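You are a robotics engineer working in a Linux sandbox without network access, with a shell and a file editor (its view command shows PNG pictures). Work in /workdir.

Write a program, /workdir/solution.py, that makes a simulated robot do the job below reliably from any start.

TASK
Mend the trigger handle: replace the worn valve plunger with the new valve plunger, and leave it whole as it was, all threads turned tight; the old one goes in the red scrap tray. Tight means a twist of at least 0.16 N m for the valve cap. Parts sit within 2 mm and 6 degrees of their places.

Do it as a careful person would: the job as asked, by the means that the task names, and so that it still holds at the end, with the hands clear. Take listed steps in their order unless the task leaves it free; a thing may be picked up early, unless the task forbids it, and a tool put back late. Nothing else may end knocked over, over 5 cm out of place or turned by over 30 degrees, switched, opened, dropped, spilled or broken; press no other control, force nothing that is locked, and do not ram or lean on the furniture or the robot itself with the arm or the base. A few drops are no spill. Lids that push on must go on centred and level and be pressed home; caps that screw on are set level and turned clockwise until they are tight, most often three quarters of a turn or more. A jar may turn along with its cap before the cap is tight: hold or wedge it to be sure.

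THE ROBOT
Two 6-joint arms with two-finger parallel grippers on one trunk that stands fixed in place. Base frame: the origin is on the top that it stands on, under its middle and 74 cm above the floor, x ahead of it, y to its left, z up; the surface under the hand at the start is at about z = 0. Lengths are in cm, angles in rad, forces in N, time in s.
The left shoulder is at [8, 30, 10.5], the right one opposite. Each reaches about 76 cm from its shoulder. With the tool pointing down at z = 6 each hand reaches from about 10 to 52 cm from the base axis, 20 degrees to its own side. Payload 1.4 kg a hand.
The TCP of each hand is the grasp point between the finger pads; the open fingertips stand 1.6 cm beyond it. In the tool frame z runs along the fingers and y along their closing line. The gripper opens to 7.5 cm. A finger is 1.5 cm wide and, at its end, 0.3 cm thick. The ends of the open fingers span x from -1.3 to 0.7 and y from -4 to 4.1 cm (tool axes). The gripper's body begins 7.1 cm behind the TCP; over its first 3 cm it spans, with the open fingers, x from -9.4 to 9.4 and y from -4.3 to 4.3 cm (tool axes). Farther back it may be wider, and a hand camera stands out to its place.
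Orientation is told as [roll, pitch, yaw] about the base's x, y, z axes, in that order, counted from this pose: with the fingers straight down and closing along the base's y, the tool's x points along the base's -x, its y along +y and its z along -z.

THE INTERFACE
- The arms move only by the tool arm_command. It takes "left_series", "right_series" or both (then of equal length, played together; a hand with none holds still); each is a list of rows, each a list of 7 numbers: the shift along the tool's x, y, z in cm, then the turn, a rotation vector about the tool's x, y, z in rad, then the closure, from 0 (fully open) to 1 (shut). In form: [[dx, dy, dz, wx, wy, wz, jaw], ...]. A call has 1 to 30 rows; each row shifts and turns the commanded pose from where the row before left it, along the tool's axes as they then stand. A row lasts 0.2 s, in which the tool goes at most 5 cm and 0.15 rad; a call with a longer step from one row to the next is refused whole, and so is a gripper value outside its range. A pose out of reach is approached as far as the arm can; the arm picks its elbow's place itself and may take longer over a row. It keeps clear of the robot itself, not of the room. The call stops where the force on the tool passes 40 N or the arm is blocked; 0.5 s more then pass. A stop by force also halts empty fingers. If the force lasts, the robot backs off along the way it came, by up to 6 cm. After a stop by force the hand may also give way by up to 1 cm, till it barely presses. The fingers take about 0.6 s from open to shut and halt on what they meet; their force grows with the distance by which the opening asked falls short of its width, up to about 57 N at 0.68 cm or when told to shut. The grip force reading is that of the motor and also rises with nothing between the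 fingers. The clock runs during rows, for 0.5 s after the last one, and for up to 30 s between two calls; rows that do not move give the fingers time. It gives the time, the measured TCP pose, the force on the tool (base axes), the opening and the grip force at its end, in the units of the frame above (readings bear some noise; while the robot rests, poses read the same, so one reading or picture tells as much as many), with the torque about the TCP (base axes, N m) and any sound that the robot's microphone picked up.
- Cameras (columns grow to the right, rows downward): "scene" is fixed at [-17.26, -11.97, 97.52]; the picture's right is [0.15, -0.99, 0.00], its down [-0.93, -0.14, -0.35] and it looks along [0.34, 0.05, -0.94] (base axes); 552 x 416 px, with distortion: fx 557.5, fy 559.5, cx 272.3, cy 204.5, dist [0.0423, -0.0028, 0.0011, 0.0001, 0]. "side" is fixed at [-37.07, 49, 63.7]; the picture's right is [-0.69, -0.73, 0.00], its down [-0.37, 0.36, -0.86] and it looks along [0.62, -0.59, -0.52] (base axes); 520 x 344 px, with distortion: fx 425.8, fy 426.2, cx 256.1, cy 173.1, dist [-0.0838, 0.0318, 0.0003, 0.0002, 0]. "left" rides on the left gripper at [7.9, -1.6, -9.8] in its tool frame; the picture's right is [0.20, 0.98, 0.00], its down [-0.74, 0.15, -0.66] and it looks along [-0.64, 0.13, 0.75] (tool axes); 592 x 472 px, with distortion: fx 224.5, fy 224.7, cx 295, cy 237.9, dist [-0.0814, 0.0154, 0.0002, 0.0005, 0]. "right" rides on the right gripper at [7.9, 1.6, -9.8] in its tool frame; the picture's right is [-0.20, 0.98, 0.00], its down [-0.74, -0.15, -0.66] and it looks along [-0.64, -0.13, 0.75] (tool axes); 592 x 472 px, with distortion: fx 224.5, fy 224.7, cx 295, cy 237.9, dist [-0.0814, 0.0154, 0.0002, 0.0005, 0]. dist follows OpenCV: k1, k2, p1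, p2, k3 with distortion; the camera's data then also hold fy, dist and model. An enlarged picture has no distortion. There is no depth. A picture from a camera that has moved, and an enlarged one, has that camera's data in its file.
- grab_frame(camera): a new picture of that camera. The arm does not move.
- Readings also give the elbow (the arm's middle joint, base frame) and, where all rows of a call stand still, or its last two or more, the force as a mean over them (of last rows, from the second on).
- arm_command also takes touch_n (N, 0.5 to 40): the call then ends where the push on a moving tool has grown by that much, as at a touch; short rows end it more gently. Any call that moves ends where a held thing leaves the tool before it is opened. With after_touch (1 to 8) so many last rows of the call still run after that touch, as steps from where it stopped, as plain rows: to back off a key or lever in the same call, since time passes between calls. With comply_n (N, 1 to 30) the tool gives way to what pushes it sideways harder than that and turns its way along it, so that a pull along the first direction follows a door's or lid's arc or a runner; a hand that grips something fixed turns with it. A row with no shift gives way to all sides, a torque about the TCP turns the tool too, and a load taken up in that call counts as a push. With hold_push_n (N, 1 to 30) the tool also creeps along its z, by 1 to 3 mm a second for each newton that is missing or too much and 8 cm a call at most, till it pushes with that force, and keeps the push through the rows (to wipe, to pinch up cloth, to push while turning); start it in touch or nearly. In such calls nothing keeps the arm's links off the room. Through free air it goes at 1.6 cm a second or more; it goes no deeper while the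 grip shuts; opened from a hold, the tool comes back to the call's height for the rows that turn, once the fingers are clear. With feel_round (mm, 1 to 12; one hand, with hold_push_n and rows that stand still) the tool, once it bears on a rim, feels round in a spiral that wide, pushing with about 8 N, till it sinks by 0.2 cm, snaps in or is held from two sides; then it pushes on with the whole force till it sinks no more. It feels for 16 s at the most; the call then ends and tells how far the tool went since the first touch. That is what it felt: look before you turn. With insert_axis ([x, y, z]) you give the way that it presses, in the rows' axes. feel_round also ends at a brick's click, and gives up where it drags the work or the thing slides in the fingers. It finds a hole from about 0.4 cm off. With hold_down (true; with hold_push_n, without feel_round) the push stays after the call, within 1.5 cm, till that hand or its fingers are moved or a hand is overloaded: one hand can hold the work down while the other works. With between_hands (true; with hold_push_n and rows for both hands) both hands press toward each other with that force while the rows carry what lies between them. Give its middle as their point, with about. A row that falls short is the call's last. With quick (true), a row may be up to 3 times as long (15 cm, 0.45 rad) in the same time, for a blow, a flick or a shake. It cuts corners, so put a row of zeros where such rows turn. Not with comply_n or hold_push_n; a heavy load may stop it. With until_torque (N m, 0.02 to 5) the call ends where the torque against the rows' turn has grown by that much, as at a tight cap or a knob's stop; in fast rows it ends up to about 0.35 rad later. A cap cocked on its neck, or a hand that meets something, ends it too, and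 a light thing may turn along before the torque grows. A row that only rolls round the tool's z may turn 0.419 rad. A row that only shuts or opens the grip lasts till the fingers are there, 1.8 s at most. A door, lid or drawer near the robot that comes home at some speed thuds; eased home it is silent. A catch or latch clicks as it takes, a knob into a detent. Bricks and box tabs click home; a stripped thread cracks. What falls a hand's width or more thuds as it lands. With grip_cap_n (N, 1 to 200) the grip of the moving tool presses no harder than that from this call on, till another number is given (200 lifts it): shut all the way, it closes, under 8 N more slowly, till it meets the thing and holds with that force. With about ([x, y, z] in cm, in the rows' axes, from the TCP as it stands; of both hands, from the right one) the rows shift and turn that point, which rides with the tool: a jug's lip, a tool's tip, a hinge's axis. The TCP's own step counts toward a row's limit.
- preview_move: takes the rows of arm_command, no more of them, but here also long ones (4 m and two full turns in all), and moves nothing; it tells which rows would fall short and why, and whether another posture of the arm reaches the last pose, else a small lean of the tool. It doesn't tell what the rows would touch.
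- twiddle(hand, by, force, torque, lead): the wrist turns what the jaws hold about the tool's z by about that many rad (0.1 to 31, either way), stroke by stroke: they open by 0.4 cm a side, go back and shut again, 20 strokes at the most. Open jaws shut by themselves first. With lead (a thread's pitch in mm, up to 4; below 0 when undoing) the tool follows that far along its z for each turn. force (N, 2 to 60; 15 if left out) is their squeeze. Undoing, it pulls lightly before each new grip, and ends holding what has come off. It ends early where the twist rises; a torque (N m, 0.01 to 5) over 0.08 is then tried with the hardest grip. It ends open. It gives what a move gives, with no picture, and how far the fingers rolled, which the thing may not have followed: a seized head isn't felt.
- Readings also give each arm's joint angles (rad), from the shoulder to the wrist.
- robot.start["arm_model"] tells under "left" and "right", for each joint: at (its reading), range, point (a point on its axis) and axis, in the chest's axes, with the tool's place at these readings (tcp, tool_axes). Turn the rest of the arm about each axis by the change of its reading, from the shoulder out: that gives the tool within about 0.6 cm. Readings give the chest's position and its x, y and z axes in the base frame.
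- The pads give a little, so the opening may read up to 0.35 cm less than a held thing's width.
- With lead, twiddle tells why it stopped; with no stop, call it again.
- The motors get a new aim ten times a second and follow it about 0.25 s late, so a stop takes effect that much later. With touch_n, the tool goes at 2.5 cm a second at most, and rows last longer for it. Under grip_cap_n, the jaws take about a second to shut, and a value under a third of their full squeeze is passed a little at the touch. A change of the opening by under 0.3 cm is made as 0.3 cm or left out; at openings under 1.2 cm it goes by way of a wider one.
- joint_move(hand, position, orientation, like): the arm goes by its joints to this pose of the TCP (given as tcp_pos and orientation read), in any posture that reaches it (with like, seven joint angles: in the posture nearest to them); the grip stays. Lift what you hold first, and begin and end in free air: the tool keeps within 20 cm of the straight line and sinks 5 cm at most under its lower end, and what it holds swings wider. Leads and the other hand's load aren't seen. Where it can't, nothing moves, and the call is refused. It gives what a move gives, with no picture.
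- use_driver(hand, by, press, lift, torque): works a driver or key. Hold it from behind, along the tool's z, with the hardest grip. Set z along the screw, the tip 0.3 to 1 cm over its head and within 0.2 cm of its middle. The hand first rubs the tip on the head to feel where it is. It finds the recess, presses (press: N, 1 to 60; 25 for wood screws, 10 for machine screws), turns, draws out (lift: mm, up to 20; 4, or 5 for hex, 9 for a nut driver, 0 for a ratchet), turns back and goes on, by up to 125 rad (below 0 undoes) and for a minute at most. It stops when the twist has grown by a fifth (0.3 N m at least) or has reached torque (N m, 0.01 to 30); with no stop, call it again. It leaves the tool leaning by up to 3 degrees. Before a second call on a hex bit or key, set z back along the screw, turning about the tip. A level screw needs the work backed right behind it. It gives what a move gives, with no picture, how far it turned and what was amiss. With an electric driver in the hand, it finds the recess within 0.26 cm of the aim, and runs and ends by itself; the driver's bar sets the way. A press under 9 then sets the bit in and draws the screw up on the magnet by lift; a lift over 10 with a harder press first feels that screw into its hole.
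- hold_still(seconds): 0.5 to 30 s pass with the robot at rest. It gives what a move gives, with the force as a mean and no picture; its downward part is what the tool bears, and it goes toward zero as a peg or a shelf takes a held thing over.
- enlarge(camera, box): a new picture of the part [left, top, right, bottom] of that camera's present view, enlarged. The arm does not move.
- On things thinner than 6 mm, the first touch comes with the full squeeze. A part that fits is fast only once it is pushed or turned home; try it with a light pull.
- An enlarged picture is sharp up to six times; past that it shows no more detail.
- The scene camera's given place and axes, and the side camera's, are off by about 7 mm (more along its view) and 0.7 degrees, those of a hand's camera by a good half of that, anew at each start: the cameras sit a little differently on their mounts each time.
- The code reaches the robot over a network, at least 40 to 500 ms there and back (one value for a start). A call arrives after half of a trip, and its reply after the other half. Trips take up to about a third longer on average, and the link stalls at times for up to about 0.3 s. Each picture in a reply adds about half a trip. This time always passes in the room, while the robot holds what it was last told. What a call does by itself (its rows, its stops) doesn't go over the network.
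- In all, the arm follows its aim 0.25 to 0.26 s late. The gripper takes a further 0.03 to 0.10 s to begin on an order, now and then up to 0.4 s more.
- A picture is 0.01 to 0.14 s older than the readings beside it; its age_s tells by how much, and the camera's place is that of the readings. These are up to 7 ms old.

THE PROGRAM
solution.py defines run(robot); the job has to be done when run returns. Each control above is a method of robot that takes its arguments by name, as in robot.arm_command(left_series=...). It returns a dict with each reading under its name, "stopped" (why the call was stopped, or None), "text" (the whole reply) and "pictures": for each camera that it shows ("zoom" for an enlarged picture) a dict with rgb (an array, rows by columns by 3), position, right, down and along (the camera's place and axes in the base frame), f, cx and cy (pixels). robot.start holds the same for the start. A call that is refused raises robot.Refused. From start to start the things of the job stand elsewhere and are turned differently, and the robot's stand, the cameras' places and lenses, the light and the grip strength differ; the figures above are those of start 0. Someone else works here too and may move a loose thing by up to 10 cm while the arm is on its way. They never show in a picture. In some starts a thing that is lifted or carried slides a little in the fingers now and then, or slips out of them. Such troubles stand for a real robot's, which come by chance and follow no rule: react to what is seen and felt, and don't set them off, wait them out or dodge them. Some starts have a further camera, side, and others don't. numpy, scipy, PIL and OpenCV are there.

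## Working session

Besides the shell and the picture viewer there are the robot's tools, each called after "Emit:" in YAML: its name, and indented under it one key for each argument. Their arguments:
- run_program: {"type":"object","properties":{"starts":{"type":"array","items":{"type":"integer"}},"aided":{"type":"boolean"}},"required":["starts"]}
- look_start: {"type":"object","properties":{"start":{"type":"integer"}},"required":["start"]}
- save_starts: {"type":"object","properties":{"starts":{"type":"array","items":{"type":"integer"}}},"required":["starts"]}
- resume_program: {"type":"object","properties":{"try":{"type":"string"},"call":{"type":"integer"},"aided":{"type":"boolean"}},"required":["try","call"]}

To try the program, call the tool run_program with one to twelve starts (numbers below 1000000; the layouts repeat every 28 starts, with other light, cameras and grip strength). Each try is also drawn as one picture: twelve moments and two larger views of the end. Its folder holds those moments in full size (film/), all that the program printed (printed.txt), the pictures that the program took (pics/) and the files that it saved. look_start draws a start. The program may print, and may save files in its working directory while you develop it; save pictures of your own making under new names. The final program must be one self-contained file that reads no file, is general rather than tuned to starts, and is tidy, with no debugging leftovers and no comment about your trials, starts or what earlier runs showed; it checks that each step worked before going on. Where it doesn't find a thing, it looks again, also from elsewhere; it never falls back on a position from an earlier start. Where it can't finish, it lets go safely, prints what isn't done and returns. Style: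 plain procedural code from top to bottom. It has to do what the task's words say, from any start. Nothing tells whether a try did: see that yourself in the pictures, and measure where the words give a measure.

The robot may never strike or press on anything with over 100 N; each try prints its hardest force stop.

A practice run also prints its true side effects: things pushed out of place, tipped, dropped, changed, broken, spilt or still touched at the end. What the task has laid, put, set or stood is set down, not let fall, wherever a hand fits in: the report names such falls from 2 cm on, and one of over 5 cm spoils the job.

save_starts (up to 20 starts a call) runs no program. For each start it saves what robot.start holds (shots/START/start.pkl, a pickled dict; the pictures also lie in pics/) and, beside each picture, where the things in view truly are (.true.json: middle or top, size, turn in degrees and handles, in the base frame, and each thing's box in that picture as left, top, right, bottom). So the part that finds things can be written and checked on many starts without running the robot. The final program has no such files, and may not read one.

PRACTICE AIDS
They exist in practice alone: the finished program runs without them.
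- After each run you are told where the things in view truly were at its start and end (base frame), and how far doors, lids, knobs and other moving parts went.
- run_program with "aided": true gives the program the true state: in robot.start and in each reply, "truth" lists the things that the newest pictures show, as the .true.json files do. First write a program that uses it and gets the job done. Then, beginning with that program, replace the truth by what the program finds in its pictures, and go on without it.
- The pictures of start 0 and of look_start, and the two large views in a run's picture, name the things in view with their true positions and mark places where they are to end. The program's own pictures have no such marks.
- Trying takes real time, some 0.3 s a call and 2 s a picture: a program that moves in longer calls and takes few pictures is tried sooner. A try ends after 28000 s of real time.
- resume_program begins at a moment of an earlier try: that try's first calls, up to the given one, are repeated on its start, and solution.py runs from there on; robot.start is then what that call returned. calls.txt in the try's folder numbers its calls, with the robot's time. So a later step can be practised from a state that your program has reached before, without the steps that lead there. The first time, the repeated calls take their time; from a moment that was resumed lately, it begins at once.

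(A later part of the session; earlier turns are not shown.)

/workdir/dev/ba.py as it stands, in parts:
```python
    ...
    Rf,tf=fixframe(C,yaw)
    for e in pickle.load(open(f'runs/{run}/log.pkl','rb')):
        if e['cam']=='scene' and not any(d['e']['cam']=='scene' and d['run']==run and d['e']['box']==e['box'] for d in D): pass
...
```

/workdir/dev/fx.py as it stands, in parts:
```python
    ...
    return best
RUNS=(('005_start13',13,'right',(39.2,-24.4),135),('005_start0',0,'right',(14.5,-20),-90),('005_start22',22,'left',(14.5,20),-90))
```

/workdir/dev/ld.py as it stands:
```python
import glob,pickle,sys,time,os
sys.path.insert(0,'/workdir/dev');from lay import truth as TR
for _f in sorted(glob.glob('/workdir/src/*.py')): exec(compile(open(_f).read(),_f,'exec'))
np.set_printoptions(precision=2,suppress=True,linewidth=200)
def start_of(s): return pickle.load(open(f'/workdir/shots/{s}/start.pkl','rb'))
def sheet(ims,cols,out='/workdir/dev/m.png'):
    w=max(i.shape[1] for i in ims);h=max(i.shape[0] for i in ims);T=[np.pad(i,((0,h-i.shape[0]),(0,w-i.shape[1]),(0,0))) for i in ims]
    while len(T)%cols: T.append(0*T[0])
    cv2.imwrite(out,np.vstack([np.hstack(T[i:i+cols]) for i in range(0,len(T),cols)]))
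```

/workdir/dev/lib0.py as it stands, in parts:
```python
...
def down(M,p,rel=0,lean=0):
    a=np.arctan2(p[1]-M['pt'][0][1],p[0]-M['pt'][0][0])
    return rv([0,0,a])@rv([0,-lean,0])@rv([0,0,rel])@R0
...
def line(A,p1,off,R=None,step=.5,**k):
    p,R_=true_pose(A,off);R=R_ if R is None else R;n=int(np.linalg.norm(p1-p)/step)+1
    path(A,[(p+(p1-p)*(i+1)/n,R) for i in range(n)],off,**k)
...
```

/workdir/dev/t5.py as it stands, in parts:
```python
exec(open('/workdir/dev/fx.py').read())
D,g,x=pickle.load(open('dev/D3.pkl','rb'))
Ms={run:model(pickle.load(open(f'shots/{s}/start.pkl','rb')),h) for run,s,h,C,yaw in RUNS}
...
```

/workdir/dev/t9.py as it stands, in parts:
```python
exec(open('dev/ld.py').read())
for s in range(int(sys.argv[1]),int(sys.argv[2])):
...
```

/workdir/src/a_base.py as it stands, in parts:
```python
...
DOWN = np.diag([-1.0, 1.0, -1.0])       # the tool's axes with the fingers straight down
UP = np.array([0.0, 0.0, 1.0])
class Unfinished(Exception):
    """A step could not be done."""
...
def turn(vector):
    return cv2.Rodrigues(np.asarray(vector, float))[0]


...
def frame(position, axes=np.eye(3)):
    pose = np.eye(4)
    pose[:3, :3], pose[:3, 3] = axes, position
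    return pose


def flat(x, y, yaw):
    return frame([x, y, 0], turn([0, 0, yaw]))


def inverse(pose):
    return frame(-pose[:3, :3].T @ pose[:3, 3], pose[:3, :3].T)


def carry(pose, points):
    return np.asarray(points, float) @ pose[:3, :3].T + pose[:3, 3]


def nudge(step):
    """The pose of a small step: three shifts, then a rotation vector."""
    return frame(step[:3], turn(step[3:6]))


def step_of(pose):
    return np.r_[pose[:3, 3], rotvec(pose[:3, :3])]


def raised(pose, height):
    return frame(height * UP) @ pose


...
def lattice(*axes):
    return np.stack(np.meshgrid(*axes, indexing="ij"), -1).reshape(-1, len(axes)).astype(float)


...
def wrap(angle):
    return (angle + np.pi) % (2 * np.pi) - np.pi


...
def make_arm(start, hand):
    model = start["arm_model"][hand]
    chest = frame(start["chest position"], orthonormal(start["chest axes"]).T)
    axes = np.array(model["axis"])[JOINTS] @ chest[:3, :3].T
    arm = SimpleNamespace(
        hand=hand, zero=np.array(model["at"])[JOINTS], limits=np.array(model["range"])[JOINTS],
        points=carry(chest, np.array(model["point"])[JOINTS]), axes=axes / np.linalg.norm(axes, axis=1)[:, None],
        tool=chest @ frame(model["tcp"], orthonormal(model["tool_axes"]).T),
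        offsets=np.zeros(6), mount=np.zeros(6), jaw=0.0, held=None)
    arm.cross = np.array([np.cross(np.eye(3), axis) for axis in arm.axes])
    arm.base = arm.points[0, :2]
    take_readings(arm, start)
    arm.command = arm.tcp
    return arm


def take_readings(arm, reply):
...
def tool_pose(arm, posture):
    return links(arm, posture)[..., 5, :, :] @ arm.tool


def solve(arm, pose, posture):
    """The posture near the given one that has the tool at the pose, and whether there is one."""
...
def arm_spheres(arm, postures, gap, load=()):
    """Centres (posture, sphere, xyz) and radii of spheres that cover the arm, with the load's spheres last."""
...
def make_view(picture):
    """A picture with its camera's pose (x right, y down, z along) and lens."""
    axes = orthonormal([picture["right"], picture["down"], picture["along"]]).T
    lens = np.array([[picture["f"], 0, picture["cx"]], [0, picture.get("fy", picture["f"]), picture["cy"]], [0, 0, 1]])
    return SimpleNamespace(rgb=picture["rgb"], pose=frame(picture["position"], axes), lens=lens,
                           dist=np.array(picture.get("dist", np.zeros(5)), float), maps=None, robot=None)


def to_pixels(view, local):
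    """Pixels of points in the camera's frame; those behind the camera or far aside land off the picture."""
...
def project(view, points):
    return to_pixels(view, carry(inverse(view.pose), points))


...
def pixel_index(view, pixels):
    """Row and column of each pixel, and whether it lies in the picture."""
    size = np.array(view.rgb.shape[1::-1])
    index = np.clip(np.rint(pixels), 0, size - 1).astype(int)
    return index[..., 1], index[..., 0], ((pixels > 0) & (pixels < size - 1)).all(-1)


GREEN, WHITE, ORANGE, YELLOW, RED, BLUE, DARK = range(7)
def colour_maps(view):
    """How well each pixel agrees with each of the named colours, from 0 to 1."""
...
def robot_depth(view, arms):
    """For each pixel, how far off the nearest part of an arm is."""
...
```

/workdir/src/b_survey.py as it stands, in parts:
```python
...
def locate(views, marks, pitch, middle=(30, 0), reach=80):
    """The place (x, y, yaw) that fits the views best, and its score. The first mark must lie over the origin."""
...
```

```bash
cd /workdir; cat > src/c_motion.py <<'E'

# ---------------------------------------------------------------- keeping clear

def box(pose, low, high):
    low, high = np.array(low, float), np.array(high, float)
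    return inverse(pose @ frame((low + high) / 2)), (high - low) / 2


def obstacles(job):
    """For each thing: how far to keep off it, and boxes that cover it."""
    found = {"post": (3, [box(np.eye(4), [-5, -5, 0], [5, 5, 9]), box(np.eye(4), [-3, -3, 0], [3, 3, 90])])}
    for name, pose in job.places.items():
        if name == "handle":
            found[name] = 1.5, [box(pose, [-17.6, -3, 0], [12, 3, 1]), box(pose, [-17, -1.6, 0], [13, 1.6, 6.1]),
                                box(pose, [-14.4, -2.5, 0], [-12.7, 2.5, 6.1]),
                                box(pose, [5.3, -2.5, 0], [7, 2.5, 6.1])]
            found["valve"] = 1.5, [box(pose, [-1.4, -1.4, 0], [1.4, 1.4, job.valve_top])]
        elif name == "leaflet":
            face = pose @ frame([0, -9.65, 0], turn([-0.518, 0, 0]))
            found[name] = 4, [box(face, [-21, 0, 0], [21, 0.6, 30.5]), box(pose, [-21, -9.65, 0], [21, 9.65, 0.6]),
                              box(pose, [-10, -1, 0], [10, 9, 15])]
        elif name == "tray":
            found[name] = 1.5, [box(pose, [x - a, y - b, 0], [x + a, y + b, 3]) for x, y, a, b in
                                ((-6.8, 0, 0.2, 5), (6.8, 0, 0.2, 5), (0, -4.8, 7, 0.2), (0, 4.8, 7, 0.2))]
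        else:
            radius, height = SIZES[name]
            found[name] = 2.5, [box(pose, [-radius, -radius, 0], [radius, radius, height])]
    return found


def box_distance(boxes, points):
    gaps = np.array([np.abs(carry(into, points)) - half for into, half in boxes])
    return (np.linalg.norm(np.maximum(gaps, 0), axis=-1) + np.minimum(gaps.max(-1), 0)).min(0)


def crowding(job, postures, floor=0.0, ignore=(), gap=None):
    """For each posture: a cost that grows as the arm nears things, and its least distance from them."""
    arm, other = job.arm, job.other
    load = []
    if arm.held:
        radius, height = SIZES[arm.held]
        axis = carry(arm.hold, lattice([0], [0], [radius, height / 2, height - radius]))
        load = [np.c_[axis, [radius] * 3]]
    centres, radii = arm_spheres(arm, postures, arm.gap if gap is None else gap, load)
    rooms = [(margin, box_distance(boxes, centres) - radii)
             for name, (margin, boxes) in obstacles(job).items() if name not in ignore]
    rooms.append((0.5, centres[:, 8:, 2] - radii[8:] - floor))
    stand = [box(flat(*arm.base, 0), [-3.5, -3.5, 0], [3.5, 3.5, 12])]
    rooms.append((1.5, box_distance(stand, centres[:, 16:]) - radii[16:]))
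    far, far_radii = arm_spheres(other, other.angles, other.gap)
    far, far_radii = far[0, far_radii > 1.5], far_radii[far_radii > 1.5]
    rooms.append((4, (np.linalg.norm(centres[:, ::3, None] - far, axis=-1) - far_radii).min(-1) - radii[::3]))
    cost = sum((np.maximum(1 - room / margin, 0) ** 2).sum(1) for margin, room in rooms)
    return cost, np.min([room.min(1) for _, room in rooms], 0)


def bearing(arm, point):
    return np.arctan2(point[1] - arm.base[1], point[0] - arm.base[0])


def aimed(arm, point, roll=0.0, lean=0.0):
    """The tool at a point, rolled from the arm's own bearing, its fingers leaning outward from straight down."""
    return frame(point, turn([0, 0, bearing(arm, point)]) @ turn([0, -lean, 0]) @ turn([0, 0, roll]) @ DOWN)


def reach(arm, pose, seed=None):
    """The true posture that has the tool at the pose, or None where the joints cannot take it."""
    if seed is None:
        seed = [bearing(arm, pose[:3, 3]), 0.3, 1.4, 1.0, 1.57, 0]
    posture, solved = solve(arm, pose, seed)
    posture[5] = wrap(posture[5])
    room = np.minimum(posture - arm.offsets - arm.limits[:, 0], arm.limits[:, 1] - posture + arm.offsets)
    return posture if solved and (room > [0.05, 0.05, 0.1, 0.03, 0.05, 0.1]).all() else None


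def leaned(arm, pose):
    """The posture for a pose in free air, leaning the tool outward as far as the wrist needs it."""
    for lean in np.arange(0, 0.9, 0.08):
        tilt = turn(turn([0, 0, bearing(arm, pose[:3, 3])]) @ [0, -lean, 0])
        posture = reach(arm, frame(pose[:3, 3], tilt @ pose[:3, :3]))
        if posture is not None:
            return posture
    return None


def through(postures, pace=0.06):
    """Evenly spaced postures along the straight legs between the given ones."""
    legs = [np.linspace(a, b, 2 + int(np.abs((b - a) * [1, 1, 1, 0.5, 0.5, 0.5]).max() / pace))[1:]
            for a, b in zip(postures, postures[1:])]
    return np.vstack(legs)


def plan(job, goal, floor):
    """The least crowded way from the present posture to the goal: straight, or by way of a drawn-in arm."""
    arm = job.arm
    start = arm.angles + arm.offsets
    ends_cost, ends_room = crowding(job, [start, goal], floor)

    def rate(way):
        steps = through(way)
        cost, room = crowding(job, steps, floor)
        return 0.03 * len(steps) + np.maximum(cost - ends_cost.max(), 0).sum(), room.min()

    ways = [[start, goal]]
    rates = [rate(ways[0])]
    if rates[0][0] > 0.03 * len(through(ways[0])) + 0.05:
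        for radius, height, lean in ((15, 15, 0.1), (20, 20, 0.3), (28, 15, 0.1), (26, 25, 0.5), (36, 20, 0.4)):
            drawn = reach(arm, aimed(arm, [arm.base[0] + radius, arm.base[1], height], 0, lean))
            if drawn is None:
                continue
            for roll in (start[5], goal[5], -1.4, 0, 1.4):
                first, last = (np.r_[end[0], drawn[1:5], roll] for end in (start, goal))
                for vias in ([first], [last], [(first + last) / 2], [first, last]):
                    ways.append([start, *vias, goal])
                    rates.append(rate(ways[-1]))
    best = int(np.argmin([cost for cost, _ in rates]))
    if rates[best][1] < min(ends_room.min(), 0) - 1:
        raise Unfinished("the arm found no free way")
    return through(ways[best], 0.1)


# ---------------------------------------------------------------- moving

PLAY = np.array([-0.0026, 0, 0, 0, 0, 0])       # how far a link stays behind its motor, by its last way of turning


def tool_now(arm):
    return tool_pose(arm, arm.angles + arm.offsets + PLAY * arm.heading)


def slack_of(arm):
    """How far each joint's command lies beyond its reading."""
    return solve(arm, arm.command, arm.angles)[0] - arm.angles


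def note(job, reply):
    arm, before = job.arm, job.arm.angles
    take_readings(arm, reply)
    arm.heading = np.where(np.abs(arm.angles - before) > 0.002, np.sign(arm.angles - before), arm.heading)
    if reply["stopped"] or "commanded pose is now" in reply["text"]:
        arm.command = arm.tcp
        return False
    return True


def send(job, commands, rest=1, **options):
    """Command these joint readings in turn; False where the call was stopped."""
    arm, rows = job.arm, []
    for posture in commands:
        goal = tool_pose(arm, np.clip(posture, arm.limits[:, 0] + 0.005, arm.limits[:, 1] - 0.005))
        step = step_of(inverse(arm.command) @ goal)
        for left in range(1 + int(max(np.linalg.norm(step[:3]) / 4, np.linalg.norm(step[3:]) / 0.145)), 0, -1):
            step = step_of(inverse(arm.command) @ goal) / left
            row = np.r_[np.round(step[:3], 2), np.round(step[3:], 3)]
            arm.command = arm.command @ nudge(row)
            rows.append([*row.tolist(), arm.jaw])
    rows += [[0, 0, 0, 0, 0, 0, arm.jaw]] * rest
    for first in range(0, len(rows), 30):
        if not note(job, job.robot.arm_command(**{arm.hand + "_series": rows[first:first + 30]}, **options)):
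            return False
    return True


def learn_slack(arm, last_way):
    """A joint that has just run freely rests at one edge of its slack."""
    slack = slack_of(arm)
    for joint in np.flatnonzero(last_way):
        edge = int(last_way[joint] > 0)
        miss = np.clip(slack[joint] - arm.band[edge, joint], -0.02, 0.02)
        arm.band[edge, joint] += 0.7 * miss
        arm.band[1 - edge, joint] -= 0.35 * miss
    middle, half = arm.band.mean(0), np.clip((arm.band[1] - arm.band[0]) / 2, 0.003, 0.035)
    arm.band = np.array([middle - half, middle + half])


def follow(job, postures, free=True, **options):
    """Run through true postures, each command leading its joint by the slack that it has to take up."""
    arm = job.arm
    angles, slack, commands = arm.angles, np.clip(slack_of(arm), *arm.band), []
    for posture in postures:
        change = posture - arm.offsets - angles
        slack = np.clip(slack + 8 * change, *arm.band)
        angles = angles + change
        commands.append(angles + slack)
    done = send(job, commands, **options)
    if done and free:
        learn_slack(arm, np.sign(change) * (np.abs(change) > 0.006))
    return done


def settle(job, pose, within=0.06, tries=6):
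    """Bring the tool to the pose by small corrections of single joints; tells how far off it stays."""
    arm = job.arm
    goal = solve(arm, pose, arm.angles + arm.offsets)[0] - arm.offsets
    for _ in range(tries):
        off = step_of(inverse(pose) @ tool_now(arm))
        if np.linalg.norm(off[:3] * [1, 1, 0.5]) < within and np.linalg.norm(off[3:]) < 0.12 * within:
            break
        before, slack = arm.angles, slack_of(arm)
        error = goal - PLAY * arm.heading - arm.angles
        moving = np.abs(error) > within * np.array([0.018, 0.022, 0.022, 0.03, 0.03, 0.1])
        ahead = np.where(error > 0, np.maximum(arm.band[1], slack), np.minimum(arm.band[0], slack))
        resting = (slack + arm.band.mean(0)) / 2
        if not send(job, [arm.angles + np.where(moving, error + np.clip(ahead, -0.06, 0.06), resting)]):
            break
        learn_slack(arm, np.sign(error) * moving * (np.sign(error) * (arm.angles - before) > 0.001))
    return np.linalg.norm(tool_now(arm)[:3, 3] - pose[:3, 3])


def straight(job, pose, pace=0.6, free=True, **options):
    """Take the tool along a straight line to the pose."""
    arm = job.arm
    start, postures = tool_now(arm), [arm.angles + arm.offsets]
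    step = step_of(inverse(start) @ pose)
    count = 1 + int(max(np.linalg.norm(step[:3]) / pace, np.linalg.norm(step[3:]) / 0.12))
    for i in range(1, count + 1):
        postures.append(solve(arm, start @ nudge(step * i / count), postures[-1])[0])
    return follow(job, postures[1:], free, **options)


def rise(job, height):
    """Take the tool straight up to a height, or as near to it as the wrist allows."""
    arm = job.arm
    now = tool_now(arm)
    for lift in np.arange(height - now[2, 3], 0.2, -0.4):
        if reach(arm, raised(now, lift), arm.angles + arm.offsets) is not None:
            return straight(job, raised(now, lift), 0.8)
    return True


def travel(job, goal, floor=4.5):
    """Go to a posture through free air; a stop on the way is followed by a new plan."""
    for _ in range(3):
        if follow(job, plan(job, goal, floor)) or np.abs(job.arm.angles + job.arm.offsets - goal).max() < 0.04:
            return
    raise Unfinished("the arm was stopped on its way")


def set_jaw(job, gap, force=None):
    """Open the fingers to a gap, or with a force shut them on what lies between."""
    arm = job.arm
    arm.jaw = round(float(np.clip(1 - gap / 7.5, 0, 1)), 3)
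    send(job, [], 2, **({"grip_cap_n": force} if force else {}))


def relax(job):
    """Take the push off the joints without moving them."""
    send(job, [job.arm.angles + job.arm.band.mean(0)])

E
cat > src/d_edges.py <<'E'

# ---------------------------------------------------------------- fitting a thing's edges to a picture

SIZES = {"cap": (1.5, 3.2), "spring": (0.7, 2.6), "new plunger": (0.75, 4.5), "worn plunger": (0.75, 4.5)}

# Mixes of red, green and blue that are higher inside an edge than outside it.
PALE, DIM, BRIGHT, RUSTY, GOLDEN, BLUISH, UNGREEN = range(7)
MIXES = np.array([[1, -0.6, 1], [-0.6, -0.6, -0.6], [0.6, 0.6, 0.6], [1.2, -1, -0.4], [0.8, 0.3, -1.1],
                  [-0.5, -0.7, 1.2], [1.4, -1.9, 0.5]], np.float32)


def line_edge(start, end, outward, count, mix):
    """Edge points as rows of place, direction, outward side and colour mix."""
    start, end = np.array(start, float), np.array(end, float)
    places = start + (np.arange(count)[:, None] + 0.5) / count * (end - start)
    return np.c_[places, np.tile([*(end - start) / np.linalg.norm(end - start), *outward, mix], (count, 1))]


def arc_edge(centre, radius, count, mix, middle=0.0, half=np.pi, outward=None):
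    angle = middle + half * (2 * (np.arange(count) + 0.5) / count - 1)
    spokes = np.c_[np.cos(angle), np.sin(angle), 0 * angle]
    sides = spokes if outward is None else np.tile(outward, (count, 1))
    return np.c_[np.array(centre) + radius * spokes, np.cross(UP, spokes), sides, np.full(count, mix)]


def handle_edges(eye, capped=True):
    """The edges of the clamped handle that an eye at this place in its frame can see."""
    edges = []
    for side, end in ((-1, -17.57), (1, 11.99)):
        edges.append(line_edge([-16.6, 2.97 * side, 0.77], [11, 2.97 * side, 0.77], [0, side, 0], 60, PALE))
        edges.append(line_edge([end, -2, 0.77], [end, 2, 0.77], [side, 0, 0], 14, PALE))
        for x in (-13.53, 6.13):
            edges.append(line_edge([x + 0.82 * side, -2.2, 5.66], [x + 0.82 * side, 2.2, 5.66], [side, 0, 0], 18, DIM))
            edges.append(line_edge([x - 0.6, 2.44 * side, 5.66], [x + 0.6, 2.44 * side, 5.66], [0, side, 0], 7, DIM))
            edges.append(arc_edge([x, 1.68 * side, 6.08], 0.374, 14, BRIGHT))
        edges += [arc_edge([x, 1.9 * side, 0.95], 0.49, 14, DIM) for x in (-16.35, 10.8)]
        for radius, first, last, count, mix in ((1.357, -11, -2.2, 24, RUSTY), (0.6, 8, 12, 14, PALE)):
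            angle = np.arctan2(eye[2] - 4.65, eye[1]) + side * np.arccos(radius / np.hypot(eye[1], eye[2] - 4.65))
            outward = np.array([0, np.cos(angle), np.sin(angle)])
            edges.append(line_edge([first, 0, 4.65] + radius * outward, [last, 0, 4.65] + radius * outward,
                                   outward, count, mix))
    if capped:
        edges.append(arc_edge([0, 0, 9.15], 1.43, 30, GOLDEN, np.arctan2(-eye[1], -eye[0]), np.pi / 2))
    edges = np.vstack(edges)
    rays = eye - edges[:, :3]
    rays /= np.linalg.norm(rays, axis=1)[:, None]
    x, y, z = np.moveaxis(edges[:, None, :3] + rays[:, None] * np.arange(0.3, 16, 0.3)[:, None], 2, 0)
    level, mix, off_axis = edges[:, 2:3], edges[:, 9:], np.hypot(y, z - 4.5)
    hidden = (x > -12) & (x < -1.5) & (off_axis < 1.6) & (mix != RUSTY)
    hidden |= (level < 1) & (x > -16.7) & (x < 12.6) & (off_axis < np.where((x > -14) & (x < 4.8), 1.15, 0.8))
    hidden |= (level < 1) & (x > -10) & (x < 0) & (np.abs(y) < 1) & (z > 1) & (z < 4)
    hidden |= (np.abs(x) < 1.9) & (np.abs(y) < 1.9) & (z > 1) & (z < 6.1)
    hidden |= (np.hypot(x, y) < 1.7) & (z > 5) & (z < 9.4) & (mix != GOLDEN)
    clamp = (np.minimum(np.abs(x + 13.53), np.abs(x - 6.13)) < 0.95) & (np.abs(y) < 2.55) & (z < 6.1)
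    hidden |= clamp & (mix != DIM) & (mix != BRIGHT) | clamp & (level < 1)
    return edges[~hidden.any(1)]


def edge_pixels(view, pose, edges):
    """Pixels of edge points of a thing at a pose, their outward normals, and whether they can be seen."""
    into = inverse(view.pose) @ pose
    local = carry(into, edges[:, :3])
    pixels = to_pixels(view, local)
    along, outward = (to_pixels(view, carry(into, edges[:, :3] + 0.02 * edges[:, i:i + 3])) - pixels for i in (3, 6))
    normals = along[:, ::-1] * [-1, 1] / (np.linalg.norm(along, axis=1)[:, None] + 1e-9)
    row, column, seen = pixel_index(view, pixels)
    if view.robot is not None:
        seen &= local[:, 2] < view.robot[row, column]
    return pixels, normals * np.sign((normals * outward).sum(1))[:, None], seen


def sample_mix(image, pixels, edges):
    """Each edge point's colour mix at its pixels (point, sample, xy)."""
    pixels = pixels.astype(np.float32)
    colours = cv2.remap(image, pixels[..., 0], pixels[..., 1], cv2.INTER_LINEAR, borderMode=cv2.BORDER_REPLICATE)
    return (colours * MIXES[edges[:, 9].astype(int), None]).sum(2)


def smoothed(view, blur):
    """The picture blurred, and brought to a common brightness by the bench's green."""
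    green = colour_maps(view)[..., GREEN] > 0.5
    gain = np.clip(120 / np.median(view.rgb[..., 1][green]), 0.7, 1.6) if green.mean() > 0.05 else 1
    return cv2.GaussianBlur(view.rgb.astype(np.float32) * np.float32(gain), (0, 0), blur)


def find_edges(image, pixels, normals, edges, width, grain):
    """How far along its normal each edge point's strongest nearby edge lies, and whether it has one."""
    offsets = np.arange(-width - 1.5, width + 1.6, 0.5) * grain
    across = pixels[:, None] + normals[:, None] * offsets[:, None]
    aside = grain * normals[:, None, ::-1] * [-1, 1]
    profile = sum(sample_mix(image, across + i * aside, edges) for i in (-1, 0, 1)) / 3
    drop, offsets = profile[:, :-4] - profile[:, 4:], offsets[2:-2]
    peak = np.clip((drop * np.exp(-0.5 * (offsets / grain / width) ** 2)).argmax(1), 1, len(offsets) - 2)
    before, top, after = (drop[np.arange(len(peak)), peak + i] for i in (-1, 0, 1))
    fraction = 0.25 * grain * (after - before) / np.maximum(2 * top - before - after, 1e-3)
    return offsets[peak] + fraction, (top > 14) & (top >= before) & (top >= after)


def fit_edges(view, image, model, pose, prior, spread, widths, grain=1.0):
    """Move a thing from a pose till its edges lie on the picture's, held toward a prior pose by the six spreads.

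    The result has the pose, the weight of a step from it, and how many of the visible edge points fit.
    """
    for width in widths:
        edges = model(carry(inverse(pose), view.pose[:3, 3]))
        pixels, normals, seen = edge_pixels(view, pose, edges)
        misses, found = find_edges(image, pixels, normals, edges, width, grain)
        targets, found = pixels + normals * misses[:, None], found & seen

        def residuals(trial):
            off = ((project(view, carry(trial, edges[found, :3])) - targets[found]) * normals[found]).sum(1)
            return np.r_[off / grain / 0.5, step_of(inverse(prior) @ trial) / spread]

        for _ in range(4):
            now = residuals(pose)
            slopes = np.array([residuals(pose @ nudge(step)) - now for step in 1e-3 * np.eye(6)]).T / 1e-3
            trust = np.r_[1 / (1 + (now[:-6] / max(0.7, width / 2.5)) ** 2), np.ones(6)]
            weight = slopes.T @ (slopes * trust[:, None])
            pose = pose @ nudge(-np.linalg.solve(weight, slopes.T @ (trust * now)))
    fitting = int((np.abs(residuals(pose)[:-6]) < 1.3).sum())
    return SimpleNamespace(pose=pose, weight=weight, fitting=fitting, share=fitting / max(seen.sum(), 10))


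def best_shifts(view, model, pose, span, grain, count=3):
    """The poses to which the thing is best shifted across the line of sight, by at most span cm."""
    edges = model(carry(inverse(pose), view.pose[:3, 3]))
    pixels, normals, seen = edge_pixels(view, pose, edges)
    edges, pixels, normals = edges[seen], pixels[seen, None], normals[seen, None]
    if len(edges) < 10:
        return [pose]
    scale = carry(inverse(view.pose) @ pose, edges[:, :3].mean(0))[2] / view.lens[0, 0]
    pace = max(grain, span / scale / 30)
    axis = np.arange(-span / scale, span / scale, pace)
    shifts, image = lattice(axis, axis), smoothed(view, 0.7 * pace)
    drops = (sample_mix(image, pixels + shifts - 1.2 * pace * normals, edges)
             - sample_mix(image, pixels + shifts + 1.2 * pace * normals, edges))
    scores, poses = np.clip(drops, -10, 35).sum(0), []
    for _ in range(count):
        shift = shifts[scores.argmax()]
        poses.append(frame(view.pose[:3, :2] @ shift * scale) @ pose)
        scores[np.linalg.norm(shifts - shift, axis=1) < 3.5 * pace] = -np.inf
    return poses


def fit_handle(view, guess, capped=True, rough=False):
    """The handle's pose in a hand's view, or None; a rough guess is tried from many sides."""
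    def model(eye):
        return handle_edges(eye, capped)

    image, spread, random = smoothed(view, 0.6), np.array([3, 3, 3, 0.15, 0.15, 0.3]), np.random.default_rng(0)
    best = None if rough else fit_edges(view, image, model, guess, guess, spread, (6, 4, 2, 1.5))
    for attempt in range(30 if rough else 6):
        if best and best.share > 0.55 and best.fitting > 90:
            break
        shake = random.normal(0, [0.01, 0.01, 0.7, 0.03, 0.03, 0.05]) * (attempt > 0)
        trial = best_shifts(view, model, guess @ frame(7 * UP) @ nudge(shake) @ frame(-7 * UP), 3.5, 1, 1)[0]
        fit = fit_edges(view, image, model, trial, guess, spread, (10, 7, 5, 3, 2, 1.5))
        if best is None or fit.fitting > best.fitting:
            best = fit
    return best if best.share > 0.4 and best.fitting > 60 else None

E
sed -i 's/offsets=np.zeros(6), mount=np.zeros(6), jaw=0.0, held=None)/offsets=np.zeros(6), mount=np.eye(4), heading=np.zeros(6), jaw=0.0, held=None, hold=None,\n        band=np.outer([-1, 1], [0.008, 0.015, 0.017, 0.013, 0.009, 0.013]))/' src/a_base.py
cat > dev/t10.py <<'E'
exec(open('dev/ld.py').read())
def drawfit(view,model,pose,S=1):
    im=cv2.resize(view.rgb[:,:,::-1],None,fx=S,fy=S,interpolation=cv2.INTER_CUBIC).copy()
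    e=model(carry(inverse(pose),view.pose[:3,3]));u,n,seen=edge_pixels(view,pose,e)
    for p,s in zip(u,seen):
        if abs(p).max()<2000: cv2.circle(im,tuple(np.round((p+.5)*S-.5).astype(int).tolist()),1,(255,0,255) if s else (0,255,255),-1)
    return im
ims=[];rng=np.random.default_rng(1)
for run,s,h,C,yaw in (('005_start13',13,'right',(39.2,-24.4),135),('005_start0',0,'right',(14.5,-20),-90),('005_start22',22,'left',(14.5,20),-90)):
    L=pickle.load(open(f'runs/{run}/log.pkl','rb'));arm=make_arm(start_of(s),h);o=''
    for i,e in enumerate([e for e in L if e['cam']==h and e['box'] is None][::2]):
        take_readings(arm,e['r']);v=make_view(e['pic']);v.robot=robot_depth(v,[arm]);t0=time.time()
        g=flat(*C+rng.normal(0,1.2,2),np.radians(yaw+rng.normal(0,4)))
        p,sc=locate([v],HANDLE_PROBES,.6,g[:2,3],7)
        f=fit_handle(v,flat(*p),rough=True)
        o+=f' {sc:.1f}/{f.fitting}/{f.share:.2f}/{time.time()-t0:.1f}s' if f else ' None'
        if i in(0,4,10) and f: ims.append(drawfit(v,handle_edges,f.pose))
    print(run,o)
sheet(ims,3)
E
python dev/t10.py
```

```text
005_start13  0.9/228/0.71/0.3s 0.9/213/0.62/0.2s 0.9/224/0.63/0.2s 0.9/223/0.68/0.2s 0.9/240/0.65/0.2s 0.9/228/0.64/0.2s 1.0/242/0.70/0.2s 0.9/222/0.62/0.2s 0.9/216/0.68/0.2s 0.9/222/0.70/0.2s 0.9/223/0.67/0.2s 0.9/146/0.63/0.2s 0.9/181/0.67/0.2s 0.9/155/0.54/3.6s 0.9/191/0.56/0.2s 0.9/143/0.62/0.2s
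005_start0  0.8/184/0.59/1.5s 0.9/222/0.59/2.2s 0.9/209/0.56/4.5s 0.8/146/0.57/0.9s 0.9/188/0.52/4.4s 0.9/201/0.55/1.6s 0.8/204/0.64/0.2s 0.9/152/0.55/0.2s 0.9/155/0.46/4.1s 0.7/165/0.59/0.3s 0.9/147/0.50/3.9s 0.9/119/0.45/3.9s
005_start22  0.9/149/0.53/4.0s 0.9/193/0.61/1.7s 0.9/176/0.56/0.2s 0.9/124/0.44/4.3s 0.8/157/0.63/0.2s 0.9/179/0.70/0.2s 0.9/156/0.58/1.2s 0.9/153/0.52/5.0s 0.9/115/0.41/4.4s 0.9/121/0.48/4.0s 0.9/155/0.57/0.2s 0.7/128/0.64/0.2s
```

View /workdir/dev/m.png

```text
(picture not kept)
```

```bash
cd /workdir; python - <<'E'
s=open('src/d_edges.py').read()
a=s.index('    for width in widths:');b=s.index('\n\n\ndef best_shifts')
s=s[:a]+'''    for width in widths:
        edges = model(carry(inverse(pose), view.pose[:3, 3]))
        pixels, normals, seen = edge_pixels(view, pose, edges)
        misses, found = find_edges(image, pixels, normals, edges, width, grain)
        targets, found = pixels + normals * misses[:, None], found & seen
        kinds, bleed = np.eye(len(MIXES))[edges[found, 9].astype(int)], np.zeros(len(MIXES))

        def residuals(trial):
            off = ((project(view, carry(trial, edges[found, :3])) - targets[found]) * normals[found]).sum(1)
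            return np.r_[off / grain / 0.5 + kinds @ bleed, step_of(inverse(prior) @ trial) / spread]

        # Blur lets one colour bleed into the other, which shifts all edges of a mix alike.
        for _ in range(5):
            now = residuals(pose)
            slopes = np.array([residuals(pose @ nudge(step)) - now for step in 1e-3 * np.eye(6)]).T / 1e-3
            slopes = np.c_[slopes, np.vstack([kinds, np.zeros((6, len(MIXES)))])]
            trust = np.r_[1 / (1 + (now[:-6] / max(0.7, width / 2.5)) ** 2), np.ones(6)]
            weight = slopes.T @ (slopes * trust[:, None]) + np.diag(np.r_[np.zeros(6), np.full(len(MIXES), 4)])
            step = -np.linalg.solve(weight, slopes.T @ (trust * now) + np.r_[np.zeros(6), 4 * bleed])
            pose, bleed = pose @ nudge(step), bleed + step[6:]
    fitting = int((np.abs(residuals(pose)[:-6]) < 1.3).sum())
    return SimpleNamespace(pose=pose, doubt=np.linalg.inv(weight)[:6, :6], fitting=fitting,
                           share=fitting / max(seen.sum(), 10))'''+s[b:]
s=s.replace('the weight of a step from it','its covariance')
open('src/d_edges.py','w').write(s)
E
cat > src/e_calib.py <<'E'

# ---------------------------------------------------------------- learning where the hand truly is

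def solve_calibration(arm, sightings, expected):
    """Joint offsets, camera mount and the handle's place that explain the sightings of the handle best."""
    spread = np.r_[[0.03, 0.035, 0.035, 0.04, 0.04, 0.07], [0.25] * 3, [0.005] * 3, 1.5, 1.5, 0.07]
    angles = np.array([sighting.angles for sighting in sightings])

    def unpack(x):
        return x[:6], arm.camera @ nudge(x[6:12]) @ inverse(arm.camera), flat(*expected + x[12:])

    def misses(x):
        offsets, mount, handle = unpack(x)
        cameras = tool_pose(arm, angles + offsets) @ mount @ arm.camera
        return np.array([sighting.whiten @ step_of(inverse(camera @ sighting.handle) @ handle)
                         for camera, sighting in zip(cameras, sightings)])

    x = least_squares(lambda x: np.r_[misses(x).ravel(), x / spread], np.zeros(15), loss="soft_l1", f_scale=1.5,
                      x_scale=spread, max_nfev=40).x
    return *unpack(x), np.linalg.norm(misses(x), axis=1)


def make_sighting(arm, view, fit):
    """What a fit of the handle tells the calibration, weighted by its own doubt and the arm's unevenness."""
    lever = np.eye(6)
    lever[:3, 3:] = np.cross(np.eye(3), 9 * UP)
    doubt = 4 * fit.doubt + lever @ np.diag(np.square([0.05] * 3 + [0.003] * 3)) @ lever.T
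    return SimpleNamespace(angles=arm.angles + PLAY * arm.heading, handle=inverse(view.pose) @ fit.pose,
                           whiten=np.linalg.inv(np.linalg.cholesky(doubt)), view=view)

E
sed -i 's/    arm.command = arm.tcp\n    return arm//' src/a_base.py
python - <<'E'
s=open('/workdir/src/a_base.py').read()
s=s.replace("    arm.command = arm.tcp\n    return arm","    arm.command = arm.tcp\n    arm.camera = inverse(arm.tcp) @ make_view(start[\"pictures\"][hand]).pose\n    return arm")
open('/workdir/src/a_base.py','w').write(s)
E
cat >> dev/ld.py <<'E'
def drawfit(view,model,pose,S=1):
    im=cv2.resize(view.rgb[:,:,::-1],None,fx=S,fy=S,interpolation=cv2.INTER_CUBIC).copy()
    e=model(carry(inverse(pose),view.pose[:3,3]));u,n,seen=edge_pixels(view,pose,e)
    for p,s in zip(u,seen):
        if abs(p).max()<2000: cv2.circle(im,tuple(np.round((p+.5)*S-.5).astype(int).tolist()),1,(255,0,255) if s else (0,255,255),-1)
    return im
E
cat > dev/t10.py <<'E'
exec(open('dev/ld.py').read())
rng=np.random.default_rng(1)
for run,s,h,C,yaw in (('005_start13',13,'right',(39.2,-24.4),135),('005_start0',0,'right',(14.5,-20),-90),('005_start22',22,'left',(14.5,20),-90)):
    L=pickle.load(open(f'runs/{run}/log.pkl','rb'));arm=make_arm(start_of(s),h);o='';S=[];tags=[]
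    for i,e in enumerate([e for e in L if e['cam']==h and e['box'] is None]):
        note(SimpleNamespace(arm=arm),e['r']);v=make_view(e['pic']);v.robot=robot_depth(v,[arm]);t0=time.time()
        g=flat(*C+rng.normal(0,1.2,2),np.radians(yaw+rng.normal(0,4)))
        p,sc=locate([v],HANDLE_PROBES,.6,g[:2,3],7)
        f=fit_handle(v,flat(*p),rough=True)
        o+=f' {f.fitting}/{f.share:.2f}' if f else ' None'
        if f: S.append(make_sighting(arm,v,f));tags.append(e['tag'])
    print(run,o)
    for sub in (list(range(len(S))),[0,3,9,len(S)-4,len(S)-2],[1,3,8,len(S)-2]):
        off,mount,H,m=solve_calibration(arm,[S[i] for i in sub],np.r_[C,np.radians(yaw)])
        print(' off',np.degrees(off),'mount',step_of(inverse(arm.camera)@mount@arm.camera)*[1,1,1,57,57,57],'tcp',(inverse(mount))[:3,3],'H',H[:2,3],'m',np.round(np.percentile(m,[50,100]),1))
        E=np.array([carry(tool_pose(arm,q.angles+off)@mount@arm.camera@q.handle,[0,0,8])-carry(H,[0,0,8]) for q in S])
        print('    valve err rms mm',10*np.sqrt((E**2).mean(0)),'max',10*np.abs(E).max(0))
E
python dev/t10.py
```

```text
005_start13  228/0.71 230/0.63 208/0.60 151/0.57 236/0.66 219/0.60 217/0.66 209/0.62 228/0.62 189/0.65 223/0.62 219/0.68 213/0.61 230/0.72 207/0.58 229/0.72 205/0.64 221/0.69 221/0.69 192/0.63 225/0.67 177/0.59 129/0.56 227/0.70 171/0.63 136/0.55 159/0.55 None 197/0.59 142/0.57 128/0.55 231/0.70
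 off [ 0.3   1.02 -0.31 -0.39  0.89 -4.89] mount [0.03 0.63 0.01 0.16 0.09 0.05] tcp [0.45 0.04 0.39] H [ 39.55 -24.71] m [1.6 5.3]
    valve err rms mm [0.45 0.59 0.72] max [1.27 2.15 2.42]
 off [ 0.22  0.37  0.44 -0.61  0.68 -5.26] mount [0.05 0.58 0.02 0.12 0.12 0.06] tcp [0.44 0.01 0.36] H [ 39.34 -24.72] m [1.8 3.7]
    valve err rms mm [0.6  0.66 0.86] max [1.88 2.15 2.59]
 off [ 0.28  0.93 -0.49 -0.22  0.79 -5.14] mount [0.02 0.5  0.09 0.19 0.11 0.07] tcp [0.4  0.04 0.24] H [ 39.56 -24.74] m [1.1 1.5]
    valve err rms mm [0.8  0.75 0.8 ] max [2.08 2.65 2.86]
005_start0  182/0.59 None 210/0.56 161/0.57 178/0.47 221/0.57 147/0.57 187/0.52 202/0.56 171/0.59 191/0.53 153/0.57 205/0.64 173/0.55 158/0.57 169/0.55 158/0.47 172/0.56 170/0.60 120/0.43 186/0.62 None 122/0.41 None
 off [-0.34  0.06  2.72  1.86  0.46 -3.89] mount [-0.22  0.52  0.25  0.3   0.43  0.49] tcp [0.47 0.21 0.11] H [ 13.01 -20.21] m [ 2.1 16.3]
    valve err rms mm [1.01 2.37 1.31] max [ 3.12 10.57  4.  ]
 off [-0.48  1.21  1.44  2.45  0.12 -4.44] mount [-0.13  0.2   0.42 -0.04  0.22  0.23] tcp [ 0.4   0.16 -0.18] H [ 13.08 -19.98] m [3.1 3.3]
    valve err rms mm [1.09 2.27 1.28] max [ 3.65 10.06  4.  ]
 off [-0.47  3.53  0.35  0.72  0.49 -4.76] mount [-0.28  0.08  0.09  0.36  0.46  0.54] tcp [ 0.03  0.18 -0.06] H [ 13.92 -19.31] m [2.2 3.2]
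    valve err rms mm [1.64 2.42 1.53] max [3.02 9.26 4.98]
005_start22  147/0.52 146/0.49 192/0.60 196/0.65 177/0.57 138/0.50 113/0.40 164/0.62 148/0.59 146/0.55 144/0.56 112/0.43 150/0.55 145/0.54 148/0.51 138/0.49 None 140/0.52 114/0.45 133/0.51 151/0.56 118/0.51 121/0.60 143/0.52
 off [ 0.14 -0.77  1.64 -2.33  0.08  0.42] mount [0.08 0.51 0.91 0.47 0.33 0.2 ] tcp [ 0.86 -0.33 -0.41] H [14.93 20.  ] m [2.1 3.6]
    valve err rms mm [0.5  0.77 1.35] max [1.25 2.17 3.27]
 off [ 0.08 -0.55  1.76 -2.43  0.17  0.01] mount [0.06 0.53 0.75 0.3  0.23 0.15] tcp [ 0.8  -0.28 -0.25] H [14.97 20.05] m [2.1 3.6]
    valve err rms mm [0.73 0.66 1.22] max [1.33 1.87 2.63]
 off [ 0.07 -0.18  1.13 -2.25  0.26 -0.08] mount [0.05 0.42 0.83 0.45 0.21 0.14] tcp [ 0.75 -0.25 -0.4 ] H [15.08 19.93] m [2.4 2.5]
    valve err rms mm [0.86 0.64 1.25] max [1.5  1.63 2.29]
```

```bash
cd /workdir; cat > dev/t11.py <<'E'
exec(open('dev/ld.py').read())
D,g,x=pickle.load(open('dev/D3.pkl','rb'))
ims=[]
for d in [D[i] for i in (0,9,36,41,58,64)]:
    v=make_view(d['e']['pic']);arm=make_arm(start_of(0),d['h']);take_readings(arm,d['e']['r']);v.robot=robot_depth(v,[arm])
    H=v.pose@inverse(frame(d['c'],d['R'].T));f=fit_handle(v,H);H=f.pose if f else H
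    e=handle_edges(carry(inverse(H),v.pose[:3,3]));u,n,seen=edge_pixels(v,H,e);m,ok=find_edges(smoothed(v,.6),u,n,e,2,1)
    c=project(v,carry(H,[0,0,3])).astype(int);x0=np.clip(c[0]-150,0,292);y0=np.clip(c[1]-110,0,200);S=3
    im=cv2.resize(v.rgb[y0:y0+220,x0:x0+300,::-1],None,fx=S,fy=S,interpolation=cv2.INTER_CUBIC).copy()
    for p,nn,mm,o in zip(u[seen],n[seen],m[seen],ok[seen]):
        a=(p-[x0,y0]+.5)*S-.5
        cv2.circle(im,tuple(a.round().astype(int).tolist()),1,(255,0,255) if o else (0,255,255),-1)
        if o: cv2.line(im,tuple(a.round().astype(int).tolist()),tuple((a+nn*mm*S*4).round().astype(int).tolist()),(0,0,255),1)
    ims.append(im)
sheet(ims,2)
E
python dev/t11.py
```

```text
(no output)
```

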